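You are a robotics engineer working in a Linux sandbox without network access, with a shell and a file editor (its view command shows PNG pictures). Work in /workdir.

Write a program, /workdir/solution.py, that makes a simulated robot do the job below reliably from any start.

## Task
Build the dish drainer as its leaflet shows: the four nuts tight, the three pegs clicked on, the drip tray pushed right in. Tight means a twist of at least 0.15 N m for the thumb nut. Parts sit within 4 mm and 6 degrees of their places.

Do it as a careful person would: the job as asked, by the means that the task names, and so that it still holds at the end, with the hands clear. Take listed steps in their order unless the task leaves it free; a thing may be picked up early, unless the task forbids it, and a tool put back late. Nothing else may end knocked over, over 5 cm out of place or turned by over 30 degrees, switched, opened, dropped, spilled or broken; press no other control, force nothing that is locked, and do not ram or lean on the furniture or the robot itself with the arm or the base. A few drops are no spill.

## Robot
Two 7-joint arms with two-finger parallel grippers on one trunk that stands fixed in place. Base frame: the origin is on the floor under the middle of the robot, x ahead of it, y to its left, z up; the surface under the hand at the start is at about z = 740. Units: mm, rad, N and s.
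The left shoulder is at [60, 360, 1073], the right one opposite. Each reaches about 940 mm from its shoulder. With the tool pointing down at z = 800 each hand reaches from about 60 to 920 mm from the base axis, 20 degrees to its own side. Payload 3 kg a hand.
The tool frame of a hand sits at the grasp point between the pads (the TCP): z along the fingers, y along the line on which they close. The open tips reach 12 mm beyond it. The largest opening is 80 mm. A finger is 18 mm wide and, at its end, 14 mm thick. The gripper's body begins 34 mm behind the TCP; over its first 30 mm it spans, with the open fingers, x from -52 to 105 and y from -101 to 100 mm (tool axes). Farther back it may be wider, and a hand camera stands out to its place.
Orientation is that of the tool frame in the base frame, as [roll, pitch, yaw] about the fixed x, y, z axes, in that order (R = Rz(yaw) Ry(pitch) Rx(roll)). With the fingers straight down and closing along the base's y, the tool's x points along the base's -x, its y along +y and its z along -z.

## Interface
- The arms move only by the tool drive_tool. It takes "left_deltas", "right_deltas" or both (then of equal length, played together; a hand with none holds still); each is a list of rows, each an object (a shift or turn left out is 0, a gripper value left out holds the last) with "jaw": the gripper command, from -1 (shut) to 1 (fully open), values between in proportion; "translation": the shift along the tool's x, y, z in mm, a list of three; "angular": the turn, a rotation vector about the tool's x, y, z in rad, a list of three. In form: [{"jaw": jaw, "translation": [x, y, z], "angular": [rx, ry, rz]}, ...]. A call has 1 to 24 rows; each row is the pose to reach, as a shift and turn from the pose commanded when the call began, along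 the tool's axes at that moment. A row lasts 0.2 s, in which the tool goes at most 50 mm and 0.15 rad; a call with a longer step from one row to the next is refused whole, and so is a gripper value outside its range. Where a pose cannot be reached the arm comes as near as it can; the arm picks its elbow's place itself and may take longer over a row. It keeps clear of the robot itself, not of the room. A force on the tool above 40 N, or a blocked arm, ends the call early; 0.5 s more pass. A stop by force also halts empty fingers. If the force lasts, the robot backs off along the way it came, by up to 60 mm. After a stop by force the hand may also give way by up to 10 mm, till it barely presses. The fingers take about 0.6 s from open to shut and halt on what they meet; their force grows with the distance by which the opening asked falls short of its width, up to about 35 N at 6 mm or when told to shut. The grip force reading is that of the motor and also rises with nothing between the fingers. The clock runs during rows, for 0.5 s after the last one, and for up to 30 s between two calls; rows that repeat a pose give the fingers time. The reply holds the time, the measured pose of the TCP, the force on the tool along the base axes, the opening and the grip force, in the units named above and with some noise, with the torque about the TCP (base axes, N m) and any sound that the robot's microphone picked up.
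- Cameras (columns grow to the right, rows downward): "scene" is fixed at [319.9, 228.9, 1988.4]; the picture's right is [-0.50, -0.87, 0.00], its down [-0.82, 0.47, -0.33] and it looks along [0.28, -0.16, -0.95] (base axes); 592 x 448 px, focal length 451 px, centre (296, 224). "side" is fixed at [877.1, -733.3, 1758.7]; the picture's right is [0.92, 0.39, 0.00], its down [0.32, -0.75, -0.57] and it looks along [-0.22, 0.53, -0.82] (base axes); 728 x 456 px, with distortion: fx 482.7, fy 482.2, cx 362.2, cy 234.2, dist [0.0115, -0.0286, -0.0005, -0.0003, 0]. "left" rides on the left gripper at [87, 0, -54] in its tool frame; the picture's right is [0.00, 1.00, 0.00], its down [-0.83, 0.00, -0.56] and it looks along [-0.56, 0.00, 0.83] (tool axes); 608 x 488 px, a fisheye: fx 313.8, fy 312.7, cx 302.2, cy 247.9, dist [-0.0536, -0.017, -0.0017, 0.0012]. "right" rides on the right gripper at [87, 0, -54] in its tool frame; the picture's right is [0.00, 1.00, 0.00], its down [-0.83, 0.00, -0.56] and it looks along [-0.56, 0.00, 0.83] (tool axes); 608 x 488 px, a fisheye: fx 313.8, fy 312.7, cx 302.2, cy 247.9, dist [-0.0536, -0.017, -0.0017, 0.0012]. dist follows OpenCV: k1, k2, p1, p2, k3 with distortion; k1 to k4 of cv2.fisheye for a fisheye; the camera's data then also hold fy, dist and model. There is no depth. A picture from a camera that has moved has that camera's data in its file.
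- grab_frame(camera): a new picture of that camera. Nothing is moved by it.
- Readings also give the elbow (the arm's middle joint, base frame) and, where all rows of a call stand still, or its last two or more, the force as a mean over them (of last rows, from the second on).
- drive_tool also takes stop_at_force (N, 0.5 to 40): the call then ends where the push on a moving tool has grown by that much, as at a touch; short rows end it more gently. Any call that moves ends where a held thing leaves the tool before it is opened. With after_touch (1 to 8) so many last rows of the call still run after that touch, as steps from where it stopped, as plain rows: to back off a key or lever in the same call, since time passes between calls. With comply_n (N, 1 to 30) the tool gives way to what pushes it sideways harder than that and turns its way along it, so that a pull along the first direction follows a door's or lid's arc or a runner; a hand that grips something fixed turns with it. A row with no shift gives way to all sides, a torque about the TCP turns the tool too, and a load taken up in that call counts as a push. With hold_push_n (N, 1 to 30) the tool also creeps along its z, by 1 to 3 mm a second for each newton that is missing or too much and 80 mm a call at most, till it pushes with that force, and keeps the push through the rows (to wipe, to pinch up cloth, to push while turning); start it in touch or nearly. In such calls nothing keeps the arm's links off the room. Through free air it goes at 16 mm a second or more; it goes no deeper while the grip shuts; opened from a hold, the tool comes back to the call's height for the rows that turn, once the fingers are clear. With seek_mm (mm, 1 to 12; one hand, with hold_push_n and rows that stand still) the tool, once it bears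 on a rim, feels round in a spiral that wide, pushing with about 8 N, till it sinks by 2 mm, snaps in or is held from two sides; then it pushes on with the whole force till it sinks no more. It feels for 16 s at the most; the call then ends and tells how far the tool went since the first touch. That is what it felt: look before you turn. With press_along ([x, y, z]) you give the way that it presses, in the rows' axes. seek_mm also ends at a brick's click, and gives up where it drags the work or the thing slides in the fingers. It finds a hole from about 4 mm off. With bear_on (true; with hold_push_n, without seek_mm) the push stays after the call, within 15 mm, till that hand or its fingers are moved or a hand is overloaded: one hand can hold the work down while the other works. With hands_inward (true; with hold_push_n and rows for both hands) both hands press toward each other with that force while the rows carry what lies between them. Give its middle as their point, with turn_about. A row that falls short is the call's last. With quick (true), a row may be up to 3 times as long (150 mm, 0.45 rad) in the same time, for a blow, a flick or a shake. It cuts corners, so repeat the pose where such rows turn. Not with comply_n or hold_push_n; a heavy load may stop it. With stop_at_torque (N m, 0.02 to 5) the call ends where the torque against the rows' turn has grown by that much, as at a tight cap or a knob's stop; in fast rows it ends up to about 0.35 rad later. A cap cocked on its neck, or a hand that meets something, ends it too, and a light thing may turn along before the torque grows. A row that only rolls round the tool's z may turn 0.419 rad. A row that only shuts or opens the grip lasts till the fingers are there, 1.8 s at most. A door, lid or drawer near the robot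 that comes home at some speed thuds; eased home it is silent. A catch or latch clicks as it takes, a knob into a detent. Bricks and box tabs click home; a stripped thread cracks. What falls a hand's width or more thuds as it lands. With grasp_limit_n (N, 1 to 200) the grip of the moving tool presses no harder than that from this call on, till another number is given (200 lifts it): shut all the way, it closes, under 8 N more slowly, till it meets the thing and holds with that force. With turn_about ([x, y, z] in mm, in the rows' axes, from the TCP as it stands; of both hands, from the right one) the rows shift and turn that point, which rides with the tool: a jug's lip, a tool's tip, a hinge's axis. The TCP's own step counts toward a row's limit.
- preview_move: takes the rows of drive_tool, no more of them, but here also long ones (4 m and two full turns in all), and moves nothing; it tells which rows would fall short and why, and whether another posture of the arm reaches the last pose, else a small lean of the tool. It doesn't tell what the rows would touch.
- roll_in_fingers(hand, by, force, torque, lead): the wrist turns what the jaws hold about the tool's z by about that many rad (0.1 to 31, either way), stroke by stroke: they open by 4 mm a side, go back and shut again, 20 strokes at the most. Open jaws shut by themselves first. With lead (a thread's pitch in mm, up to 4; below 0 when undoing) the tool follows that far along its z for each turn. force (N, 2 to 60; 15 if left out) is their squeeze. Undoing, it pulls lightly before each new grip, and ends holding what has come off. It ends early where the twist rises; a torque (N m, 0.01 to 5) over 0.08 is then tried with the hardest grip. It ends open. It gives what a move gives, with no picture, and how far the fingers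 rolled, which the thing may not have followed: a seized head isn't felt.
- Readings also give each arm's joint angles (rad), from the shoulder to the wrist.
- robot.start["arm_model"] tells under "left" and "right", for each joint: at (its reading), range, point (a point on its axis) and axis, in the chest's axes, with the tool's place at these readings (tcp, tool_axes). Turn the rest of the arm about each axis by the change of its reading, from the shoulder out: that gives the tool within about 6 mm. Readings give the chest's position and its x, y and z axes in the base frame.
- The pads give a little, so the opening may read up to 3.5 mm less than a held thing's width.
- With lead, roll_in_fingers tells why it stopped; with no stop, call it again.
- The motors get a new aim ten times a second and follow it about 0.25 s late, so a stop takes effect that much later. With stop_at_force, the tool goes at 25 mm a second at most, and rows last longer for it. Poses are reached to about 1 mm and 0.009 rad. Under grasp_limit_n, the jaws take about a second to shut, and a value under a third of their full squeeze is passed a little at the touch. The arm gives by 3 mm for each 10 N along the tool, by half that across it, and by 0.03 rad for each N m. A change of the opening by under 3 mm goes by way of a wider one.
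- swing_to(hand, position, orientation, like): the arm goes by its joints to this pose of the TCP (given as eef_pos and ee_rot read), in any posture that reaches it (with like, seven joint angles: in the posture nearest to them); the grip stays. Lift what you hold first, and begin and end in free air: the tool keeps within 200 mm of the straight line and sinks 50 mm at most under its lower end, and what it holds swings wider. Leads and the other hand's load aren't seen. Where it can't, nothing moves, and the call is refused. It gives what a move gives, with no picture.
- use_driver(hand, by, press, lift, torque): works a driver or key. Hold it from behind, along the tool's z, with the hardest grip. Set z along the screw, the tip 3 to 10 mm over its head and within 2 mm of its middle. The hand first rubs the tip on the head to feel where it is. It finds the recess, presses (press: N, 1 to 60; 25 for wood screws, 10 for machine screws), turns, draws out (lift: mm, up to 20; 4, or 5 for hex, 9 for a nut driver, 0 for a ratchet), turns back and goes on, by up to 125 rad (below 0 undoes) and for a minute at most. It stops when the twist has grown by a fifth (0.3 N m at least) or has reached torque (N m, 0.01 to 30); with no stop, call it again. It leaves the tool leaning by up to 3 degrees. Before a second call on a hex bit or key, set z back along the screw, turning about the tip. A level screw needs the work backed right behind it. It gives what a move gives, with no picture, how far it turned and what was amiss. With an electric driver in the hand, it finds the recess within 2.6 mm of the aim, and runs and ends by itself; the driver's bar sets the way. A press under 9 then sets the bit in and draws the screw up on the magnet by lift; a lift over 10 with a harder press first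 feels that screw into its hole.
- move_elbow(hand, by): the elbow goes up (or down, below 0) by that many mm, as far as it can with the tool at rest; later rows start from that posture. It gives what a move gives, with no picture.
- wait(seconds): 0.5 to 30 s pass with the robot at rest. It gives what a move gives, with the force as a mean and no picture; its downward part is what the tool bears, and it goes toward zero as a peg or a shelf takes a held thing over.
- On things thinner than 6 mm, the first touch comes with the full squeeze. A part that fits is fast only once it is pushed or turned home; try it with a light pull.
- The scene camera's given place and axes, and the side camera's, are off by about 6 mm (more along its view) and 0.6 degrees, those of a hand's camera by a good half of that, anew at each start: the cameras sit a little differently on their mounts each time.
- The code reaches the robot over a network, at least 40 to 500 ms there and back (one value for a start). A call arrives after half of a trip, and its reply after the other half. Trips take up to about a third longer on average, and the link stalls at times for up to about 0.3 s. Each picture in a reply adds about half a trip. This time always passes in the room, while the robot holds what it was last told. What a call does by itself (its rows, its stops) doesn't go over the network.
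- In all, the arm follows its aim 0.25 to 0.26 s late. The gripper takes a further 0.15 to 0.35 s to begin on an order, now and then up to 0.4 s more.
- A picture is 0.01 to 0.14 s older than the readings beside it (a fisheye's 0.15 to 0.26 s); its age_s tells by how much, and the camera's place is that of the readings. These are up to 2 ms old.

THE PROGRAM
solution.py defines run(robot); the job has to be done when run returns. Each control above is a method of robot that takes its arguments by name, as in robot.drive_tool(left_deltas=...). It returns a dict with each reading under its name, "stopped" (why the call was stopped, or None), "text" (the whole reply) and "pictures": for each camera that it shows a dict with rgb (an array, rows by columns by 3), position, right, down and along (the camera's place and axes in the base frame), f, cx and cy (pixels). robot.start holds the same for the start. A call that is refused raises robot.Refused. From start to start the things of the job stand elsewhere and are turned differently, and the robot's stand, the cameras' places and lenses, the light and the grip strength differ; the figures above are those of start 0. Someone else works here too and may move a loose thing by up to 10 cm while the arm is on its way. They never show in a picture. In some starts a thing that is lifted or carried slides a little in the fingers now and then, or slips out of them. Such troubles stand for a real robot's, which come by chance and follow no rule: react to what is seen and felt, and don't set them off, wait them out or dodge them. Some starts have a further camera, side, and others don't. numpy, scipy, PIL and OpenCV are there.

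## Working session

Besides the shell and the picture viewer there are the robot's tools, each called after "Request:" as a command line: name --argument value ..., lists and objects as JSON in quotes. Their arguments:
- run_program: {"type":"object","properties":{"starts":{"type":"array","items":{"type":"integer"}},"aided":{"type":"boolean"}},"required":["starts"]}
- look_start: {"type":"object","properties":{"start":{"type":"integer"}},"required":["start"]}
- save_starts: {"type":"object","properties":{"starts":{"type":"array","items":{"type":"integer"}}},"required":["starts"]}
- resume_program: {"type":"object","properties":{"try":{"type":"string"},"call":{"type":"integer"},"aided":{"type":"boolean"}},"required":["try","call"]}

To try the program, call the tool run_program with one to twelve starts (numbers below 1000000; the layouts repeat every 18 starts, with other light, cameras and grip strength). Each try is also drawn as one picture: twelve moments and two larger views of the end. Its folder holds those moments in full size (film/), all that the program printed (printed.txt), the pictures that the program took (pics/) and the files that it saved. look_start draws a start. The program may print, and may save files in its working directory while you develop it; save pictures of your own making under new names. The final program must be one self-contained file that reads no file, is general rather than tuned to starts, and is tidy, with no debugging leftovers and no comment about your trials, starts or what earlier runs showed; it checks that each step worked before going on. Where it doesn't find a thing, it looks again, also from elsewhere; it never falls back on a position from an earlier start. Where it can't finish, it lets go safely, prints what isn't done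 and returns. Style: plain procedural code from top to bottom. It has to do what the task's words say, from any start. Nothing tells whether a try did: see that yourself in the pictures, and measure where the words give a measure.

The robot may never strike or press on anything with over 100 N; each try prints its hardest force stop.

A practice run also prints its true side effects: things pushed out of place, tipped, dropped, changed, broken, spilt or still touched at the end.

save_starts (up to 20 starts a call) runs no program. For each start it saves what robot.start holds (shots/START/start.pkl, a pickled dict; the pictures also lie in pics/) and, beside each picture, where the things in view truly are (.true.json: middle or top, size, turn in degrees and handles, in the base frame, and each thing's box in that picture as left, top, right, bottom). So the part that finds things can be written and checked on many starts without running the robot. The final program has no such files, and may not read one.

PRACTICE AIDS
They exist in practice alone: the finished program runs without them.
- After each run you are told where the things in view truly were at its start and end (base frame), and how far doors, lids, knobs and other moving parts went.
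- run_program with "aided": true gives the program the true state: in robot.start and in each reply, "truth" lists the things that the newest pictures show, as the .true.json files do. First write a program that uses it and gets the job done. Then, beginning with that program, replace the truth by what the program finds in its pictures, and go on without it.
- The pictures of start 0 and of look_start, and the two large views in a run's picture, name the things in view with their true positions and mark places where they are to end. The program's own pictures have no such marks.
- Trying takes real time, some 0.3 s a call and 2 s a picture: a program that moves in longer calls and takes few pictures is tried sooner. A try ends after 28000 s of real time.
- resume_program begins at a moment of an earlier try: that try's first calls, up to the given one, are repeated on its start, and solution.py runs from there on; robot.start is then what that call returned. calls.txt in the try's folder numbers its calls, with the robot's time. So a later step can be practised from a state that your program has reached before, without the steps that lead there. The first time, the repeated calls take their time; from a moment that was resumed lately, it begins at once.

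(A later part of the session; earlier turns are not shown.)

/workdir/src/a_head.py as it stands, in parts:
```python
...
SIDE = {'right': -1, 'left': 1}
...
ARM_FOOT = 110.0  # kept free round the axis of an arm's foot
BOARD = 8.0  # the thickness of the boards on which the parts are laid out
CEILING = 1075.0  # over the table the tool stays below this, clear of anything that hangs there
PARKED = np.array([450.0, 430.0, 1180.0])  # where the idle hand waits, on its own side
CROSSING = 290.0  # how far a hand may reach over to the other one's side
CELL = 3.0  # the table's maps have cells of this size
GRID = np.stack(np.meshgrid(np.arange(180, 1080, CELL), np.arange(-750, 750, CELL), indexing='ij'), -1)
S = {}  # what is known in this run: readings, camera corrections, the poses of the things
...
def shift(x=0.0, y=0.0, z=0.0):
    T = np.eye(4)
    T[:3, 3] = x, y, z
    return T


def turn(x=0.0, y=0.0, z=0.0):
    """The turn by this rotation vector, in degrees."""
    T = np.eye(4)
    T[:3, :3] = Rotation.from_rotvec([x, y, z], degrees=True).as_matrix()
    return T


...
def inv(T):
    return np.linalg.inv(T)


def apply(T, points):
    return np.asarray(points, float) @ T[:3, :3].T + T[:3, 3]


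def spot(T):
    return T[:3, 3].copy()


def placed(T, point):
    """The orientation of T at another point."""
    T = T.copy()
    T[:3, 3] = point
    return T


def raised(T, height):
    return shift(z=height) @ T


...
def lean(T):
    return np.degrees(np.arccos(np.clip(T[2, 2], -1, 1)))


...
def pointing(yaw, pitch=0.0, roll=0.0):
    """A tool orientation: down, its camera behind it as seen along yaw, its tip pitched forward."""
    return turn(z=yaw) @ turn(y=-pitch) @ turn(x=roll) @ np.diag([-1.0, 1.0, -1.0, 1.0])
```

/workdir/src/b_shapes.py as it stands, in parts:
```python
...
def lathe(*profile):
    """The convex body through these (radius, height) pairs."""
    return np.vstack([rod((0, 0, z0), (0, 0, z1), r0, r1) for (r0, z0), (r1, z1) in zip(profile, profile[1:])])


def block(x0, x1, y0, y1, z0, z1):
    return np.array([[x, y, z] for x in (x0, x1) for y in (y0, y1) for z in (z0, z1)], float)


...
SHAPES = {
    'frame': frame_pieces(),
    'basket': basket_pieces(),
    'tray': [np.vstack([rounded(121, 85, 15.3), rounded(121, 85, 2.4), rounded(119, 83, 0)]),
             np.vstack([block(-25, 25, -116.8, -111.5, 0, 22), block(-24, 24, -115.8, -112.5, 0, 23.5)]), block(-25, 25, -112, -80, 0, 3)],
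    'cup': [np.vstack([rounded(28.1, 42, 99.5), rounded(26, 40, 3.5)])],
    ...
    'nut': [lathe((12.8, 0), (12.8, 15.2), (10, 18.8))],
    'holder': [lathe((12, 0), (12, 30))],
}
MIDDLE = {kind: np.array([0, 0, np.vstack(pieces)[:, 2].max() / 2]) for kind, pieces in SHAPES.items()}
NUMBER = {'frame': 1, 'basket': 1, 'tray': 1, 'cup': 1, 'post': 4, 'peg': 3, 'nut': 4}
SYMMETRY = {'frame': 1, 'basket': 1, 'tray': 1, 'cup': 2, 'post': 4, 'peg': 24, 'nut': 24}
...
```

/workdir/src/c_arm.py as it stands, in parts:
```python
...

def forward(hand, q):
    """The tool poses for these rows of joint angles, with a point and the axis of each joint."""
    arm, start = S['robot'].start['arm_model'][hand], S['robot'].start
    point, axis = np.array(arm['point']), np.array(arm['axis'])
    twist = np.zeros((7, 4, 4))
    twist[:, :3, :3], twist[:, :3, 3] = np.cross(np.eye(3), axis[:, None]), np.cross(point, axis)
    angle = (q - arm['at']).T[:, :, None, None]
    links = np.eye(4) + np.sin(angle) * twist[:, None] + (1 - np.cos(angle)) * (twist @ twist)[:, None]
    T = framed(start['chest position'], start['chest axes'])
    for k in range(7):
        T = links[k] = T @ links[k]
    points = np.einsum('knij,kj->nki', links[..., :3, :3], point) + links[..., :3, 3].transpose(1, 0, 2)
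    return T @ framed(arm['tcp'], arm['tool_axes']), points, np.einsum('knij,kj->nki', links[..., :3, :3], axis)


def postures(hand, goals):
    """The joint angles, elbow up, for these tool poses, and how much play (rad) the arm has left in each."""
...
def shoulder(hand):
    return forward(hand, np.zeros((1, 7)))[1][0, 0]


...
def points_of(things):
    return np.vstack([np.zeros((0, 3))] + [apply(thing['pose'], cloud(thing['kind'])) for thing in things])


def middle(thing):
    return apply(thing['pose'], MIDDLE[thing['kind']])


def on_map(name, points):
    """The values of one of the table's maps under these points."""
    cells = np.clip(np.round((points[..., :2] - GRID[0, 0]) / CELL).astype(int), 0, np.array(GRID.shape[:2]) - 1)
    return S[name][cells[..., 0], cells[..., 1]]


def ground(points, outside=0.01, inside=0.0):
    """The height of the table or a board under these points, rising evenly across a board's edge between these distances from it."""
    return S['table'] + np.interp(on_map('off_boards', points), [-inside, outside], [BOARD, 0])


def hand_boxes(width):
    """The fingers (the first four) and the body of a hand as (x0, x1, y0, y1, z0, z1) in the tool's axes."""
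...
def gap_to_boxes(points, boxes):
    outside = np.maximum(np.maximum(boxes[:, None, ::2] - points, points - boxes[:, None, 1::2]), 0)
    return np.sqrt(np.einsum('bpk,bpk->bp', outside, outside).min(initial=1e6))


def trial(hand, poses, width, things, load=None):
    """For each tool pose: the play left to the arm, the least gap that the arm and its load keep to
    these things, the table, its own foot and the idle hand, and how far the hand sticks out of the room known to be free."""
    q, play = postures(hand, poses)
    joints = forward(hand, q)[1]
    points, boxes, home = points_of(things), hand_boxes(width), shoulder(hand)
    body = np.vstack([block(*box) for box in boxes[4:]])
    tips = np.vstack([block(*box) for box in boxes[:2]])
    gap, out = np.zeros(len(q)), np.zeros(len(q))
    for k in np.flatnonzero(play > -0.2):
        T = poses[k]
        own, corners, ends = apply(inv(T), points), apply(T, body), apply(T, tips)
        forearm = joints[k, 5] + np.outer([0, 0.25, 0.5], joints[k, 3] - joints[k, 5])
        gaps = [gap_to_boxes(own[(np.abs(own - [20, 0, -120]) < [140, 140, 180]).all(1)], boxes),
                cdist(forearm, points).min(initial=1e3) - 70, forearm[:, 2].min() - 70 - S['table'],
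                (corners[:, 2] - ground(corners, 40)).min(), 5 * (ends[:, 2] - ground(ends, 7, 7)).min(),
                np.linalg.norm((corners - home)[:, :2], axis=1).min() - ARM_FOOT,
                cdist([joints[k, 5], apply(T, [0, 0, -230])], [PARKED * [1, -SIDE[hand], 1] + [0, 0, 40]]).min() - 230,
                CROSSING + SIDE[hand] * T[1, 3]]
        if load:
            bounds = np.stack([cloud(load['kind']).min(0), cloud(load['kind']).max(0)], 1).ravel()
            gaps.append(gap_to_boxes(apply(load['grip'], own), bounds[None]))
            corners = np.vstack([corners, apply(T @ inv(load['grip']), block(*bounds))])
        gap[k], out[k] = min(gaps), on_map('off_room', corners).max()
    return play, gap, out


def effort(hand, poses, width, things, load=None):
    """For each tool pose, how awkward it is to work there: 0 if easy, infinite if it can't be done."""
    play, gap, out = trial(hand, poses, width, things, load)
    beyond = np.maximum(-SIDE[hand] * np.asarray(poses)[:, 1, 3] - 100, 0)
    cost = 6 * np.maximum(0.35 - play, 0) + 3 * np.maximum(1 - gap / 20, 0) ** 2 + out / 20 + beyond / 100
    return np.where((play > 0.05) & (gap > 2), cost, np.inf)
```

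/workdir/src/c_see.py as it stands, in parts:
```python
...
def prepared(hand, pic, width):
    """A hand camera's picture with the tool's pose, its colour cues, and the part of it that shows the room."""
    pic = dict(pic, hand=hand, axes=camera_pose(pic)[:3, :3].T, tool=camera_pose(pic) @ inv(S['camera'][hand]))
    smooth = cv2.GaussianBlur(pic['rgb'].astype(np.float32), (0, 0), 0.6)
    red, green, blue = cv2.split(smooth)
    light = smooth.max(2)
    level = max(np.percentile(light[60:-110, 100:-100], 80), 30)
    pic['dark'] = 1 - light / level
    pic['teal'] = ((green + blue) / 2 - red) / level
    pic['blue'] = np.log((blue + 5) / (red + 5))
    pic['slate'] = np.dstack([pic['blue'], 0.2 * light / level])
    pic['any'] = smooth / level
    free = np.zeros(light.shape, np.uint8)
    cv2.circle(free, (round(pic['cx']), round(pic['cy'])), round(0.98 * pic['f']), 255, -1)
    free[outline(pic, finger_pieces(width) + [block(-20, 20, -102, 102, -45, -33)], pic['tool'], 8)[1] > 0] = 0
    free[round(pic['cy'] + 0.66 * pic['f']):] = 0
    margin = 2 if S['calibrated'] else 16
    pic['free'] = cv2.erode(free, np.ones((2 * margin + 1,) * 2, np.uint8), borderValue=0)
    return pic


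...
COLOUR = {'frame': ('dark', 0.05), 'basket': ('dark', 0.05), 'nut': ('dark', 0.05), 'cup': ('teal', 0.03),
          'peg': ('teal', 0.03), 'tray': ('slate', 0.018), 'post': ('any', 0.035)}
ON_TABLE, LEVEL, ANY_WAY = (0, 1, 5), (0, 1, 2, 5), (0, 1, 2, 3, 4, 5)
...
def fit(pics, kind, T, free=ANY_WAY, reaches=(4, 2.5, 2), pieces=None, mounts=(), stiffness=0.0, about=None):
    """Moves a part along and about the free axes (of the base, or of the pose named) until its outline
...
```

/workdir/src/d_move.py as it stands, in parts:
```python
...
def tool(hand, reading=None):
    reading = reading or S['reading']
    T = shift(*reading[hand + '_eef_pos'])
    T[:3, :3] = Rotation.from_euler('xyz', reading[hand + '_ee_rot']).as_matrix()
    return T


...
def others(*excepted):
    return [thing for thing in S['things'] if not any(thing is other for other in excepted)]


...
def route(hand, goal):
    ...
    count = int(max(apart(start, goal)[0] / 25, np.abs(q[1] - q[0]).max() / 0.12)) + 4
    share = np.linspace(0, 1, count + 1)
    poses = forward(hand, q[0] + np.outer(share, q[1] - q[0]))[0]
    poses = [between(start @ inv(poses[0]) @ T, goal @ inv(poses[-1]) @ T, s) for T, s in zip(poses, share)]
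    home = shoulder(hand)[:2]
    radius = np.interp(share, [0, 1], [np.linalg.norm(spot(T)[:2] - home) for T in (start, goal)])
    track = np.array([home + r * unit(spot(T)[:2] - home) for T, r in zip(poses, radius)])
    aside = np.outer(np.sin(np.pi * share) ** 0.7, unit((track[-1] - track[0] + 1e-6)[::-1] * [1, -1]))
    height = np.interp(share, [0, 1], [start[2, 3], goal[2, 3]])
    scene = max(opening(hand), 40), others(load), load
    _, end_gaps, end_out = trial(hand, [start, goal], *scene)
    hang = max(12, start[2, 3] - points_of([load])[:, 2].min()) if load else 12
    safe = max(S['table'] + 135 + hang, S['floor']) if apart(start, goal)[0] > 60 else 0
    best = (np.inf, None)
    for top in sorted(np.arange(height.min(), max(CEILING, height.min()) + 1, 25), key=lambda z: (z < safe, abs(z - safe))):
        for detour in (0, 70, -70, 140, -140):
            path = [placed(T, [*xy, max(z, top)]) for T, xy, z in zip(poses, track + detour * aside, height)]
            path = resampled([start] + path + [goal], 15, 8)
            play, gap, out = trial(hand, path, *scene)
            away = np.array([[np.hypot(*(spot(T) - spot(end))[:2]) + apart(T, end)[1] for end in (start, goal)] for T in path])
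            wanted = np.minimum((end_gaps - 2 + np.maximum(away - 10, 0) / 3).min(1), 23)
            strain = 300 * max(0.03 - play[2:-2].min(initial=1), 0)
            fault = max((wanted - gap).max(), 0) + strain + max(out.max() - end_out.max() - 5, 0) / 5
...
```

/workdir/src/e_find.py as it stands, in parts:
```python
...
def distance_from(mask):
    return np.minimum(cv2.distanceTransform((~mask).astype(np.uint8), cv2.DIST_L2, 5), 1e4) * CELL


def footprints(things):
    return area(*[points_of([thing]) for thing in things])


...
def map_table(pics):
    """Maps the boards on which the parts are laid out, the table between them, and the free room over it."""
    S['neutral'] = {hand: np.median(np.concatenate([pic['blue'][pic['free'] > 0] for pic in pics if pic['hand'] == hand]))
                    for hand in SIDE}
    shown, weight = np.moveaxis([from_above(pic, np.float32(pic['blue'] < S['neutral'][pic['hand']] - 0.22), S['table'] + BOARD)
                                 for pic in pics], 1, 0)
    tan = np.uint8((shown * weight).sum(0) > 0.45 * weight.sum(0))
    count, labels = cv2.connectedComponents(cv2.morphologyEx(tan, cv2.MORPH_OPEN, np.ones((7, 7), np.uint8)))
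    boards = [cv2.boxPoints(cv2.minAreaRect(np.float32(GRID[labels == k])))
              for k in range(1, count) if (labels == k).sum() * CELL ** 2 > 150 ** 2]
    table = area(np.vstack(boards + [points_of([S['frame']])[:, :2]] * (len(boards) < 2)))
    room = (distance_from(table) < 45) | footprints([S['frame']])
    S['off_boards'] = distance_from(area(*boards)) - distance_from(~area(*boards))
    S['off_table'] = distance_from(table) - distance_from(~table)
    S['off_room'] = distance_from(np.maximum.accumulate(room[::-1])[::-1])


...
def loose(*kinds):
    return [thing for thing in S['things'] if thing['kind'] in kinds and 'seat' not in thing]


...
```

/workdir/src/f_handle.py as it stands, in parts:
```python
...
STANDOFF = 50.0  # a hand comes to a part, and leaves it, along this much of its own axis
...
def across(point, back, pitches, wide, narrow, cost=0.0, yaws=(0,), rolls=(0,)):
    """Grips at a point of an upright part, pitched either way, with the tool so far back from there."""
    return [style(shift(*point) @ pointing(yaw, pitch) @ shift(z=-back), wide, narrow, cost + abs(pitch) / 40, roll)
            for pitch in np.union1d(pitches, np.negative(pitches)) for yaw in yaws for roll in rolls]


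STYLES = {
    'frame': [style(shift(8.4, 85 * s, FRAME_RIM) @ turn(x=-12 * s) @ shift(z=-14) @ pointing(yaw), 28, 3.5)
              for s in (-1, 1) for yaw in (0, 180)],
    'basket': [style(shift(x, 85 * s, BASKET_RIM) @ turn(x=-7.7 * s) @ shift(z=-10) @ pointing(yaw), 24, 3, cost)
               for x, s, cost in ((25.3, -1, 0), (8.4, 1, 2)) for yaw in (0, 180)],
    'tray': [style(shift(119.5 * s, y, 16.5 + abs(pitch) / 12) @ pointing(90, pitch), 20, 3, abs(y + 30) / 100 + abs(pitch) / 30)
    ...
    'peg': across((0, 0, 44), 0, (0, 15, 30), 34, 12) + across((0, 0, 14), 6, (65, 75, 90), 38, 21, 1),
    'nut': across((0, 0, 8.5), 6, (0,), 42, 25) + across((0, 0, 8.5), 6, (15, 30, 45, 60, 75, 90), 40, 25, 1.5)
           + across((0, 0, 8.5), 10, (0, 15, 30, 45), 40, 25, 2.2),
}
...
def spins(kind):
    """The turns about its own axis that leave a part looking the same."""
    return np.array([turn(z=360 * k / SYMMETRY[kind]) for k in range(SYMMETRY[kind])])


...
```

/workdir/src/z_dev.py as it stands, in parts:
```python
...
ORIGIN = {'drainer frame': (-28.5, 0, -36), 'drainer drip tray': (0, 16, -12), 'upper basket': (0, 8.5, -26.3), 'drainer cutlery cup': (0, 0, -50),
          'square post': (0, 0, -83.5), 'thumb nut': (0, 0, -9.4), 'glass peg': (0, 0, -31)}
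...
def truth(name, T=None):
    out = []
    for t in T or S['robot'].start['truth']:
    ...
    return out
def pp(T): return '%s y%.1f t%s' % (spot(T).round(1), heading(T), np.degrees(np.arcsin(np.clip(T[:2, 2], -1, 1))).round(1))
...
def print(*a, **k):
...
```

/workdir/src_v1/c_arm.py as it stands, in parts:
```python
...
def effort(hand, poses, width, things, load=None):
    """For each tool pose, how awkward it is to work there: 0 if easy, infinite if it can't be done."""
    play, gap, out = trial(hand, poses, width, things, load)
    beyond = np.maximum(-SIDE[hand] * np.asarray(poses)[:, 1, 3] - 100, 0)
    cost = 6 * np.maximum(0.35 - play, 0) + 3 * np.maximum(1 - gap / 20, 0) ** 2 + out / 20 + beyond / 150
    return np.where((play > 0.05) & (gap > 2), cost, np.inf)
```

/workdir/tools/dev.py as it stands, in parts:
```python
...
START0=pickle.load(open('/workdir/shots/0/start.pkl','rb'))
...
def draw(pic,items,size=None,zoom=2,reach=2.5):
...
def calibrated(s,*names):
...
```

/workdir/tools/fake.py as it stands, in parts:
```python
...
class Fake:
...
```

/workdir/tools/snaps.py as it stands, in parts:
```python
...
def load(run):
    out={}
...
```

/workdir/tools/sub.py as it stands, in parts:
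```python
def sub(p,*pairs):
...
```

```bash
cd /workdir && cat tools/why.py; cat > tools/nuts.py <<'EOF'
from fake import *
def setup(st):
    pics,things=calibrated(st,'survey','calib'); rob=Fake()
    S.update(robot=rob,reading=rob.r,things=things,frame=things[0],load=None,hand=R,floor=740,aim={h:tool(h,START0) for h in SIDE},calls=0)
    map_table(pics)
    for t in loose('nut','peg'): t['pose']=shift(*spot(t['pose']))
    for k,T in pickle.load(open('tools/fine.pkl','rb'))[st]: things[k]['pose']=T
if __name__=='__main__':
  for st in map(int,sys.argv[1:]):
    setup(st)
    for t in loose('nut'):
        if spot(t['pose'])[0]>400 and lean(t['pose'])<5: continue
        print(st,pp(t['pose']),'off board %.0f'%on_map('off_boards',middle(t)))
        for hand in SIDE:
            out=[]
            for way in STYLES['nut']:
                poses=t['pose']@spins('nut')@way['reach']; things=[x for x in others(t) if x['kind'] in ('nut','peg')]
                e=np.max([effort(hand,T,way['wide'],things) for T in (poses,poses@shift(z=-STANDOFF),raised(poses,45))],0)
                if e.min()<np.inf: out.append((e.min()+way['cost'],'p%.0f/b%.0f:%.1f(%d)'%((180-lean(way['grip']))*np.sign(way['grip'][0,2]),np.linalg.norm(spot(way['grip'])-[0,0,8.5]),e.min()+way['cost'],np.isfinite(e).sum())))
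            print('    ',hand,*[o[1] for o in sorted(out)[:5]])
EOF
OMP_NUM_THREADS=1 python tools/nuts.py 5 7 9 13 4 10 11; grep -h "####\|SETBACK\|FAILED\|PLAY\|closed.*nut\|Error\|site\|set aside" /tmp/f1.txt | tail -22| cut -c1-150
```

```text
from dev import *
def setup(st):
    pics,things=calibrated(st,'survey','calib')
    S.update(things=things,frame=things[0],load=None,hand=R,floor=740); map_table(pics)
    S['things']+=[{'kind':'holder','pose':t['pose']} for t in loose('post')]
    for t in loose('nut','peg'): t['pose']=shift(*spot(t['pose']))
    for k,T in pickle.load(open('tools/fine.pkl','rb'))[st]: things[k]['pose']=T
def why(thing,styles=None,top=4,hands=SIDE):
    rows=[]; kind=thing['kind']
    for w in styles or STYLES[kind]:
        for h in hands:
            P=thing['pose']@spins(kind)@w['reach']
            r=np.array([trial(h,T,w['wide'],others(thing)) for T in (P,P@shift(z=-50),raised(P,lift(kind)))])
            for k in range(len(P)):
                play,gap,out=r[:,0,k].min(),r[:,1,k].min(),r[:,2,k].max()
                rows.append((max(0.05-play,0)*100+max(2-gap,0)*(play>-.2)+(6*max(.35-play,0)+3*max(1-gap/20,0)**2+out/20+w['cost'])/100,h,180-lean(w['grip']),np.degrees(np.arctan2(-P[k][1,0],-P[k][0,0])),P[k][:3,2].round(2),r[:,:,k].T.round(2).tolist()))
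    print(kind,pp(thing['pose']))
    for r in sorted(rows,key=lambda r:r[0])[:top]: print('   %.3f %s pitch %.0f yaw %.0f'%r[:4],*r[4:])
if __name__=='__main__':
    for a in sys.argv[2:]:
        setup(int(a))
        for t in loose(sys.argv[1]):
            if sys.argv[1]=='cup' or np.linalg.norm(spot(t['pose'])[:2]-[60,-360])<300: print(a,end=' '); why(t,top=3,hands=[R])
5 [ 357. -127.  740.] y0.0 t[0. 0.] off board 111
     right p0/b6:0.7(24) p-15/b10:2.6(24) p15/b10:2.6(19) p0/b10:2.8(22) p-30/b10:3.5(20)
     left p0/b6:0.7(23) p0/b10:2.5(23) p15/b10:2.8(23) p-15/b10:2.8(24) p-30/b10:3.7(22)
5 [ 304. -345.  748.] y0.0 t[0. 0.] off board -15
     right p-30/b10:4.3(8) p-45/b10:5.3(10)
     left
5 [ 290.9 -390.5  746. ] y135.1 t[-28.2   1.2] off board 6
     right
     left
5 [ 375. -468.  748.] y0.0 t[0. 0.] off board -38
     right p0/b6:2.1(17) p-15/b10:3.3(15) p-30/b10:4.0(10) p0/b10:4.2(17) p15/b10:5.1(8)
     left
7 [ 303.  -148.5  746.9] y-4.6 t[-24.7   4.1] off board -9
     right p0/b6:1.1(3) p-15/b6:3.1(3) p15/b6:3.1(2) p-45/b10:3.4(3) p45/b10:3.4(3)
     left p0/b6:0.9(4) p-15/b6:2.5(3) p15/b6:2.5(2) p0/b10:2.9(9) p-15/b10:3.0(11)
7 [ 284.3 -252.5  740. ] y0.0 t[0. 0.] off board 9
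     right
     left p15/b10:4.8(4) p-15/b10:4.8(4) p-30/b10:5.1(3) p0/b10:5.7(2) p-45/b10:7.5(1)
7 [ 289. -314.  740.] y0.0 t[0. 0.] off board 6
     right
     left
7 [ 295. -427.  740.] y0.0 t[0. 0.] off board 33
     right p-30/b10:7.7(6) p-45/b10:14.8(6)
     left
9 [ 312. -116.  740.] y0.0 t[0. 0.] off board 78
     right p0/b6:1.1(21) p-15/b10:2.6(18) p15/b10:2.6(11) p0/b10:3.3(21) p-30/b10:3.5(17)
     left p0/b6:0.6(21) p0/b10:2.4(21) p-15/b10:2.7(22) p15/b10:2.7(19) p-30/b10:3.6(17)
9 [ 281.9 -204.4  740. ] y0.0 t[0. 0.] off board 21
     right p-30/b10:3.8(8) p-15/b10:4.1(6) p15/b10:4.1(4) p-45/b10:5.7(3)
     left p0/b6:1.5(6) p0/b10:3.2(12) p-15/b10:3.6(13) p15/b10:3.6(12) p-30/b10:4.6(12)
9 [ 312.  -352.4  746.3] y126.2 t[-27.   -0.1] off board -6
     right
     left
9 [ 340. -421.  748.] y0.0 t[0. 0.] off board -33
     right p-15/b10:4.2(13) p15/b10:5.7(9) p30/b10:9.5(4) p-30/b10:9.5(4) p-45/b10:12.0(5)
     left
13 [ 381. -193.  748.] y0.0 t[0. 0.] off board -66
     right p0/b6:1.0(10) p-15/b10:2.6(10) p0/b10:3.1(10) p-30/b10:3.5(9) p15/b10:3.9(8)
     left p0/b6:1.4(10) p0/b10:3.4(10) p15/b10:3.5(13) p-15/b10:3.6(10) p-30/b10:4.6(10)
13 [ 330. -244.  748.] y0.0 t[0. 0.] off board -21
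     right p15/b10:3.8(5) p-15/b10:4.0(13) p-30/b10:4.1(6) p30/b10:4.8(6) p-45/b10:5.3(5)
     left p0/b6:1.9(15) p0/b10:3.6(15) p-15/b10:4.0(18) p15/b10:4.0(14) p-30/b10:4.9(10)
13 [ 270.4 -261.6  740. ] y0.0 t[0. 0.] off board 42
     right p-30/b10:4.8(4) p-45/b10:6.1(2)
     left p0/b6:2.0(23) p0/b10:3.8(23) p-15/b10:4.2(24) p15/b10:4.2(22) p-30/b10:5.1(14)
13 [ 326. -441.  740.] y0.0 t[0. 0.] off board 48
     right p-30/b10:7.9(17) p-15/b10:8.7(19) p15/b10:9.2(14) p-45/b10:11.9(9)
     left
4 [ 344.7 -201.3  740. ] y0.0 t[0. 0.] off board 28
     right p0/b6:1.5(13) p15/b10:3.1(10) p-15/b10:3.1(16) p-30/b10:3.5(17) p0/b10:3.7(14)
     left p0/b6:1.4(13) p0/b10:3.2(15) p15/b10:3.6(18) p-15/b10:3.6(19) p-30/b10:4.6(17)
4 [ 358.  -311.2  747.4] y-140.6 t[-35.    0.3] off board -6
     right p-45/b10:6.1(1) p45/b10:6.2(1)
     left
4 [ 374. -539.  740.] y0.0 t[0. 0.] off board 48
     right p0/b6:3.8(23) p0/b10:5.9(23) p-15/b10:7.2(23) p-30/b10:7.3(17) p15/b10:8.5(15)
     left
10 [ 303.4 -202.2  752.9] y-170.8 t[-89.8   0.2] off board 21
     right p90/b6:6.4(1) p-90/b6:6.4(1)
     left p-90/b6:4.8(2) p90/b6:4.8(2) p45/b10:5.7(1) p-75/b6:5.7(1) p75/b6:5.7(1)
10 [ 389. -253.  748.] y0.0 t[0. 0.] off board -78
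     right p0/b6:1.3(12) p-15/b10:3.3(10) p0/b10:3.4(12) p15/b10:3.5(4) p-30/b10:3.7(4)
     left p0/b6:2.0(13) p0/b10:3.7(13) p-15/b10:4.1(7) p15/b10:4.1(5) p-30/b10:5.1(6)
10 [ 332. -385.  748.] y0.0 t[0. 0.] off board -12
     right p-30/b10:5.0(9) p-15/b10:5.9(8) p15/b10:6.6(4) p-15/b6:6.9(2) p15/b6:7.5(1)
     left
11 [ 338.3 -350.4  740. ] y0.0 t[0. 0.] off board 24
     right p15/b10:3.9(2) p-15/b10:4.9(5)
     left
11 [ 383. -443.  748.] y0.0 t[0. 0.] off board -24
     right p0/b6:1.5(12) p0/b10:3.6(12) p-15/b10:3.7(4) p15/b10:4.0(4) p-30/b10:4.0(1)
     left
11 [ 391. -583.  740.] y0.0 t[0. 0.] off board 42
     right p0/b6:3.6(14) p0/b10:5.5(14) p15/b10:6.2(13) p-15/b10:7.0(18) p-30/b10:8.6(12)
     left
 630.6 #208  set aside peg
SETBACK the nut had to be given room first
 655.8 #218  set aside peg
SETBACK the nut had to be given room first
FAILED 7
###### cpu 119.94490671157837 sim 681.8000000000011
###### 4
   0.0 #0  site [620. -14. 740.] y-90.0 t[0. 0.] []
 312.8 #102  closed left nut cost 2.2 pitch 0 w 25 path 0
 408.2 #132  closed right nut cost 6.9 pitch 45 w 25 path 0
 435.8 #142  closed right nut cost 1.2 pitch 0 w 25 path 0
 518.0 #168  closed right nut cost 4.6 pitch 0 w 25 path 1
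 614.7 #199  closed right nut cost 2.4 pitch 0 w 25 path 0
###### cpu 152.604168176651 sim 784.8000000000009
###### 1
   0.0 #0  site [570.  14. 740.] y-81.0 t[0. 0.] []
 309.4 #102  closed right nut cost 4.5 pitch 30 w 25 path 3
 336.7 #111  closed right nut cost 1.1 pitch 0 w 25 path 0
 416.3 #137  closed right nut cost 2.0 pitch 0 w 25 path 1
 507.6 #166  closed right nut cost 2.3 pitch 0 w 25 path 1
 598.9 #195  closed right nut cost 6.4 pitch 0 w 25 path 0
###### cpu 130.04828667640686 sim 770.0000000000007
```

```bash
cd /workdir && cat > tools/_t.py <<'EOF'
from nuts import *
def terms(hand,T,width,things):
    q,play=postures(hand,[T]); joints=forward(hand,q)[1]; k=0
    points, boxes, home = points_of(things), hand_boxes(width), shoulder(hand)
    body = np.vstack([block(*box) for box in boxes[4:]]); tips = np.vstack([block(*box) for box in boxes[:2]])
    own, corners, ends = apply(inv(T), points), apply(T, body), apply(T, tips)
    forearm = joints[k, 5] + np.outer([0, 0.25, 0.5], joints[k, 3] - joints[k, 5])
    return np.array([play[0]*100,gap_to_boxes(own[(np.abs(own - [20, 0, -120]) < [140, 140, 180]).all(1)], boxes),cdist(forearm, points).min(initial=1e3) - 70, forearm[:, 2].min() - 70 - S['table'],
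       (corners[:, 2] - ground(corners, 40)).min(), 5 * (ends[:, 2] - ground(ends, 7, 7)).min(), np.linalg.norm((corners - home)[:, :2], axis=1).min() - ARM_FOOT]),on_map('off_room',corners).max(),q[0]
ST=across((0,0,8.5),6,(0,),42,25)+across((0,0,11.5),8,(10,20,30,40,50,60,70,80),38,25,1.5)
for st,xy in ((5,(291,-390)),(7,(284,-252)),(7,(289,-314)),(7,(295,-427)),(9,(312,-352)),(4,(358,-311))):
    setup(st); t=min(loose('nut'),key=lambda t:np.linalg.norm(spot(t['pose'])[:2]-xy)); rows=[]
    things=[x for x in others(t) if x['kind'] in ('nut','peg')]
    for w in ST:
        P=t['pose']@spins('nut')@w['reach']; play=postures(R,P)[1]
        for T in P[play>-0.05]:
            r=[terms(R,X,w['wide'],things) for X in (T,T@shift(z=-50),raised(T,45))]
            m=np.min([x[0] for x in r],0); rows.append((min(m[0]-3,m[1:].min()),(180-lean(w['grip']))*np.sign(w['grip'][0,2]),T[:3,2].round(2),m.round(0),r[0][1].round(0),r[0][2].round(1)))
    print(st,xy,'play things forearm low body tips foot')
    for r in sorted(rows,key=lambda r:-r[0])[:4]: print('   %.1f p%.0f'%r[:2],*r[2:])
EOF
OMP_NUM_THREADS=1 python tools/_t.py
```

```text
5 (291, -390) play things forearm low body tips foot
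   2.2 p-50 [-0.28  0.36 -0.89] [  7.   2. 157. 177.  18.   8.  30.] 0.0 [-0.2  0.2 -0.   2.9  0.7  0.5 -0.4]
   2.1 p-60 [-0.42  0.42 -0.8 ] [ 19.   2. 151. 171.  11.   3.  46.] 9.0 [-0.2  0.3 -0.   2.8  0.5  0.7 -0.3]
   1.7 p-50 [-0.35  0.18 -0.92] [  6.   2. 155. 178.  28.  15.  34.] 0.0 [-0.1  0.2 -0.   2.9  0.3  0.4 -0.2]
   1.7 p50 [-0.35  0.18 -0.92] [  6.   2. 156. 178.  12.  15.  87.] 0.0 [-0.3  0.2  0.1  2.9  0.3  0.4 -3.3]
7 (284, -252) play things forearm low body tips foot
   6.3 p-30 [-0.5   0.   -0.87] [ 20.   9. 134. 172.  19.   6.  67.] 0.0 [ 0.4  0.3 -0.   2.8  0.3  0.6  0.1]
   5.3 p-20 [-0.34  0.   -0.94] [  8.  10. 151. 174.  31.  12.  53.] 0.0 [0.4 0.2 0.  2.9 0.4 0.4 0. ]
   5.3 p20 [-0.34  0.   -0.94] [  8.  10. 151. 174.  15.  12.  99.] 0.0 [ 0.4  0.2  0.   2.9  0.4  0.4 -3.1]
   0.0 p-40 [-0.64  0.   -0.77] [ 32.   0. 119. 163.   7.  10.  83.] 0.0 [ 0.4  0.3 -0.   2.7  0.3  0.8  0. ]
7 (289, -314) play things forearm low body tips foot
   -5.5 p-50 [-0.77  0.   -0.64] [ 42.   0.  83. 147.  -5.  -1.  89.] 0.0 [ 0.1  0.4 -0.   2.6  0.1  1.   0. ]
   -9.8 p-10 [-0.17  0.   -0.98] [ -7.  11. 148. 169.  41.  -7.  22.] 0.0 [ 0.1  0.2  0.1  3.   0.3  0.1 -0. ]
   -9.8 p10 [-0.17  0.   -0.98] [ -7.  11. 148. 169.  36.  -7.  77.] 0.0 [ 0.1  0.2  0.1  3.   0.3  0.1 -3.2]
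   -10.0 p-10 [-0.17 -0.04 -0.98] [ -7.   9. 145. 169.  42. -10.  24.] 0.0 [ 0.2  0.2 -0.   3.1 -0.1  0.1  0. ]
7 (295, -427) play things forearm low body tips foot
   13.3 p-40 [-0.17  0.62 -0.77] [ 22.  55. 154. 163.  15.  13.  64.] 210.0 [-0.5  0.3 -0.1  2.8  0.8  0.8  0.1]
   13.3 p-40 [-0.32  0.56 -0.77] [ 26.  28. 146. 163.  15.  13.  83.] 201.0 [-0.4  0.3 -0.   2.7  0.5  0.8  0.1]
   12.9 p-40 [ 0.    0.64 -0.77] [ 16.  68. 161. 163.  15.  13.  44.] 207.0 [-0.5  0.3 -0.1  2.8  1.   0.7  0. ]
   12.4 p-30 [-0.25  0.43 -0.87] [ 15.  20. 140. 172.  27.  18.  72.] 174.0 [-0.4  0.2 -0.   2.8  0.6  0.6  0.1]
9 (312, -352) play things forearm low body tips foot
   2.3 p-50 [-0.34 -0.28 -0.9 ] [ 13.  23. 132. 178.  21.   2.  51.] 0.0 [ 0.1  0.2  0.   2.9 -0.5  0.5  0.3]
   1.5 p-50 [-0.39 -0.08 -0.92] [ 12.  18. 136. 179.  31.   2.  56.] 0.0 [ 0.   0.2 -0.   2.9 -0.1  0.5  0.1]
   0.6 p-40 [-0.11 -0.38 -0.92] [  4.  25. 141. 179.  19.   6.  38.] 0.0 [ 0.   0.2  0.   2.9 -1.1  0.4  0.6]
   0.5 p40 [-0.11 -0.38 -0.92] [  4.  13. 141. 179.  18.   6.  86.] 0.0 [ 0.   0.2  0.   2.9 -1.1  0.4 -2.5]
4 (358, -311) play things forearm low body tips foot
   9.0 p-20 [ 0.28 -0.15 -0.95] [ 12.  21. 147. 177.  25.  14.  43.] 0.0 [-0.1  0.3  0.2  2.8 -2.3  0.3  1.9]
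   8.9 p20 [ 0.28 -0.15 -0.95] [ 12.  21. 146. 177.  25.  14.  65.] 0.0 [ 0.   0.3  0.   2.8 -2.3  0.2 -1.2]
   5.0 p-30 [ 0.16  0.29 -0.94] [ 10.  66. 172. 178.  22.   5.  60.] 0.0 [ 0.2  0.2  0.1  2.8  2.1  0.3 -1.3]
   4.9 p-30 [ 0.11  0.17 -0.98] [  9.  58. 161. 174.  34.   5.  59.] 0.0 [ 0.1  0.3  0.3  2.7  2.1  0.1 -1.4]
```

```bash
cd /workdir && cat > tools/_t.py <<'EOF'
from nuts import *
for st in STARTS:
    setup(st); T=pickle.load(open(f'runs/020_start{st}/truth.pkl','rb'))
    n,lab=cv2.connectedComponents(np.uint8(S['off_boards']<0))
    out=[]
    for t in T:
        if t['name'] not in ORIGIN and ('board' in t['name'] or 'tray' in t['name'] or 'mat' in t['name']):
            P=shift(*t['centre'])@turn(z=t['yaw']); hx,hy=np.array(t['size'][:2])/2
            pts=np.array([[hx,0,0],[-hx,0,0],[0,hy,0],[0,-hy,0],[-hx*0.9,-hy,0],[-hx*.9,hy,0],[hx,hy*.9,0],[-hx,hy*.9,0]])
            out.append('%s %s %s %s %s'%(t['name'],t['centre'],t['size'],t['yaw'],on_map('off_boards',apply(P,pts)).round(0)))
    print(st,out,[np.round(cv2.minAreaRect(np.float32(GRID[lab==k]))[1]).tolist() for k in range(1,n)])
EOF
OMP_NUM_THREADS=1 python tools/_t.py
```

```text
0 ['parts board [739.0, -365.0, 759.0] [260.0, 460.0, 38.0] -90.0 [ 3. -9.  3. -6. -6.  3.  3. -9.]'] [[264.0, 459.0], [360.0, 474.0]]
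1 ['parts board [589.0, -315.0, 759.0] [260.0, 460.0, 38.0] -90.0 [ 3. -9.  3. -3. -3.  3.  3. -9.]'] [[462.0, 366.0], [261.0, 456.0]]
2 ['parts board [738.0, 375.0, 744.0] [350.0, 460.0, 8.0] -87.0 [-15.  -9. -24.  -6.  -8. -22.  -9.  -9.]'] [[490.0, 369.0], [261.0, 465.0]]
4 ['parts board [570.0, 378.0, 744.0] [350.0, 460.0, 8.0] -92.0 [-16. -10.  -3.  -3.  -3.  -6. -15.  -9.]'] [[459.0, 78.0], [372.0, 465.0], [264.0, 465.0]]
5 ['parts board [525.0, -377.0, 759.0] [260.0, 460.0, 38.0] -91.0 [-3. -6.  3. -6. -6. -3. -3. -9.]'] [[267.0, 467.0], [363.0, 463.0]]
7 ['parts board [539.0, -265.0, 759.0] [260.0, 460.0, 38.0] -90.0 [  3.  -6.  -3. -18. -18.  -3.   3.  -6.]'] [[474.0, 261.0], [360.0, 459.0]]
9 ['parts board [545.0, -332.0, 759.0] [260.0, 460.0, 38.0] -88.0 [  3. -15.  -3. -12. -12.  -3.   3. -15.]'] [[472.0, 273.0], [372.0, 471.0]]
10 ['parts board [539.0, -265.0, 759.0] [260.0, 460.0, 38.0] -90.0 [ 3. -6. -3.  6.  6. -3.  3. -6.]'] [[465.0, 363.0], [261.0, 453.0]]
11 ['parts board [589.0, -415.0, 759.0] [260.0, 460.0, 38.0] -90.0 [ 6. -9. -6.  3.  3. -6.  6. -9.]'] [[370.0, 466.0], [261.0, 459.0]]
13 ['parts board [539.0, -265.0, 759.0] [260.0, 460.0, 38.0] -90.0 [ 3. -9. -3.  3.  3. -3.  3. -9.]'] [[390.0, 459.0], [264.0, 456.0]]
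15 ['parts board [605.0, 435.0, 744.0] [350.0, 460.0, 8.0] -92.0 [-6. -9. -6.  3. -3. -6. -3. -9.]'] [[363.0, 465.0], [261.0, 462.0]]
16 ['parts board [589.0, -415.0, 759.0] [260.0, 460.0, 38.0] -90.0 [ 6. -9.  3.  3.  3.  3.  6. -9.]'] [[261.0, 453.0], [467.0, 366.0]]
```

```bash
cd /workdir && python - <<'EOF'
import sys; sys.path.insert(0,'tools')
from sub import sub
sub('src/a_head.py',("PARKED = np.array([450.0, 430.0, 1180.0])  # where the idle hand waits, on its own side\nCROSSING = 290.0  # how far a hand may reach over to the other one's side",
"PARKED = np.array([430.0, 420.0, 1330.0])  # where the idle hand waits: on its own side, over the other one's way"))
sub('src/b_shapes.py',("""    'holder': [lathe((12, 0), (12, 30))],
""","""    'holder': [lathe((12, 0), (12, 30))],
    'narrow board': [block(-130, 130, -230, 230, 0, BOARD)],
    'wide board': [block(-175, 175, -230, 230, 0, BOARD)],
"""))
sub('src/c_see.py',("""    pic['slate'] =""","""    pic['tan'] = -pic['blue']
    pic['slate'] ="""),("'post': ('any', 0.035)}","'post': ('any', 0.035),\n          'narrow board': ('tan', 0.04), 'wide board': ('tan', 0.04)}"))
sub('src/c_arm.py',("""                cdist([joints[k, 5], apply(T, [0, 0, -230])], [PARKED * [1, -SIDE[hand], 1] + [0, 0, 40]]).min() - 230,
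                CROSSING + SIDE[hand] * T[1, 3]]""","""                gap_to_boxes(np.array([joints[k, 5], apply(T, [0, 0, -205])]) * [1, -SIDE[hand], 1] - PARKED, IDLE_ARM) - 115]"""),
("np.linalg.norm((corners - home)[:, :2], axis=1).min() - ARM_FOOT,","cdist(corners[:, :2], feet).min() - ARM_FOOT,"),
("    points, boxes, home = points_of(things), hand_boxes(width), shoulder(hand)\n","    points, boxes, feet = points_of(things), hand_boxes(width), [shoulder(side)[:2] for side in SIDE]\n"),
("ground(ends, 7, 7)","ground(ends, 5, 6)"),
("beyond / 100","beyond / 150"),
("""def forward(hand, q):""","""IDLE_ARM = np.array([(-110, 40, -102, 102, -12, 300), (-500, 0, -130, 50, 0, 300)], float)  # boxes about the parked hand


def forward(hand, q):"""))
sub('src/d_move.py',("    height = np.interp(share, [0, 1], [start[2, 3], goal[2, 3]])\n","    height = np.interp(share, [0, 1], np.minimum([start[2, 3], goal[2, 3]], CEILING))\n"),
("np.arange(height.min(), max(CEILING, height.min()) + 1, 25)","np.arange(height.min(), CEILING + 1, 25)"))
sub('src/e_find.py',("""    boards = [cv2.boxPoints(cv2.minAreaRect(np.float32(GRID[labels == k])))
              for k in range(1, count) if (labels == k).sum() * CELL ** 2 > 150 ** 2]
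""","""    boards = []
    for centre, size, yaw in (cv2.minAreaRect(np.float32(GRID[labels == k])) for k in range(1, count)):
        if min(size) > 200:
            kind = 'narrow board' if min(size) < 310 else 'wide board'
            T = shift(*centre, S['table']) @ turn(z=yaw + 90 * (size[0] > size[1]))
            boards.append(apply(fit(pics, kind, T, ON_TABLE, (16, 12, 8, 5, 3)), SHAPES[kind][0])[:, :2])
"""),
("""    room = (distance_from(table) < 45) | footprints([S['frame']])
""","""    room = (distance_from(table) < 45) | footprints([S['frame']]) | (np.abs(GRID) < PARKED[:2] + 110).all(2)
"""))
sub('src/f_handle.py',("""across((0, 0, 8.5), 6, (0,), 42, 25) + across((0, 0, 8.5), 6, (15, 30, 45, 60, 75, 90), 40, 25, 1.5)
           + across((0, 0, 8.5), 10, (0, 15, 30, 45), 40, 25, 2.2),""","""across((0, 0, 8.5), 6, (0,), 42, 25) + across((0, 0, 11), 8, (0, 12, 22, 32, 42, 52, 65), 40, 25, 1.5)
           + across((0, 0, 8.5), 6, (75, 90), 40, 25, 1.5),"""))
EOF
./mk.sh /tmp/m0.py; sed -i 's/print(st,out,/print(st,out,"%.0fs"%(time.time()-t0),/; s/    setup(st); T=/    t0=time.time(); setup(st); T=/' tools/_t.py; OMP_NUM_THREADS=1 python tools/_t.py; cat > /tmp/q.py <<'EOF'
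import sys; sys.path.insert(0,'/workdir/tools')
from dev import *
for h in SIDE:
    T=placed(pointing(0),PARKED*[1,SIDE[h],1]); q,p=postures(h,[T]); print(q,p,forward(h,q)[1][0].round())
EOF
python /tmp/q.py
```

```text
0 ['parts board [739.0, -365.0, 759.0] [260.0, 460.0, 38.0] -90.0 [ 6. -6.  3. -6. -6.  3.  6. -6.]'] 1s [[258.0, 459.0], [354.0, 462.0]]
1 ['parts board [589.0, -315.0, 759.0] [260.0, 460.0, 38.0] -90.0 [ 3. -9. -3. -6. -6. -3.  3. -9.]'] 1s [[462.0, 352.0], [261.0, 462.0]]
2 ['parts board [738.0, 375.0, 744.0] [350.0, 460.0, 8.0] -87.0 [ -6.   3. -12.  12.   6.  -9.  -3.   3.]'] 1s [[464.0, 354.0], [261.0, 459.0]]
4 ['parts board [570.0, 378.0, 744.0] [350.0, 460.0, 8.0] -92.0 [-6. -3. -3.  3.  3. -6. -6.  3.]'] 1s [[354.0, 462.0], [258.0, 459.0]]
5 ['parts board [525.0, -377.0, 759.0] [260.0, 460.0, 38.0] -91.0 [ 3. -3.  3. -3. -3. -3.  3. -6.]'] 1s [[261.0, 462.0], [351.0, 463.0]]
7 ['parts board [539.0, -265.0, 759.0] [260.0, 460.0, 38.0] -90.0 [  3.  -6.   6. -12. -12.   6.   3.  -6.]'] 1s [[261.0, 462.0], [348.0, 459.0]]
9 ['parts board [545.0, -332.0, 759.0] [260.0, 460.0, 38.0] -88.0 [ 8. -9.  3. -9. -9.  3.  6. -9.]'] 1s [[465.0, 264.0], [348.0, 459.0]]
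10 ['parts board [539.0, -265.0, 759.0] [260.0, 460.0, 38.0] -90.0 [ 3. -6. -6.  3.  3. -6.  3. -6.]'] 1s [[465.0, 354.0], [261.0, 459.0]]
11 ['parts board [589.0, -415.0, 759.0] [260.0, 460.0, 38.0] -90.0 [ 6. -9. -6.  3.  3. -6.  6. -9.]'] 1s [[352.0, 466.0], [261.0, 459.0]]
13 ['parts board [539.0, -265.0, 759.0] [260.0, 460.0, 38.0] -90.0 [ 6. -6. -6. -3. -3. -6.  6. -6.]'] 1s [[258.0, 462.0], [348.0, 459.0]]
15 ['parts board [605.0, 435.0, 744.0] [350.0, 460.0, 8.0] -92.0 [-3. -3. -6.  4.  3. -6.  3. -3.]'] 1s [[351.0, 462.0], [261.0, 462.0]]
16 ['parts board [589.0, -415.0, 759.0] [260.0, 460.0, 38.0] -90.0 [ 6. -9. -3. -3. -3. -3.  6. -9.]'] 1s [[261.0, 459.0], [463.0, 354.0]]
[[-0.16 -0.49 -0.    1.89 -0.    1.74 -0.16]] [0.55] [[  60. -360. 1073.]
 [  60. -360. 1073.]
 [ -88. -336. 1351.]
 [ -16. -348. 1390.]
 [ 343. -406. 1537.]
 [ 343. -406. 1537.]
 [ 430. -420. 1430.]]
[[-0.16 -0.49  0.    1.89  0.    1.74 -0.16]] [0.55] [[  60.  360. 1073.]
 [  60.  360. 1073.]
 [ -88.  336. 1351.]
 [ -16.  348. 1390.]
 [ 343.  406. 1537.]
 [ 343.  406. 1537.]
 [ 430.  420. 1430.]]
```

```bash
cd /workdir && cat > tools/_t2.py <<'EOF'
from nuts import *
st=7
pics,things=calibrated(st,'survey','calib')
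t=[t for t in pickle.load(open(f'runs/020_start{st}/truth.pkl','rb')) if 'board' in t['name']][0]
P=shift(*t['centre'][:2],740)@turn(z=t['yaw'])
ims=[draw(p,[('narrow board',P)],zoom=1) for p in pics[:4]]
cv2.imwrite('view/a.png',cv2.resize(np.vstack([np.hstack(ims[:2]),np.hstack(ims[2:])])[...,::-1],None,fx=1.4,fy=1.4))
EOF
OMP_NUM_THREADS=1 python tools/_t2.py
```

```text
(no output)
```

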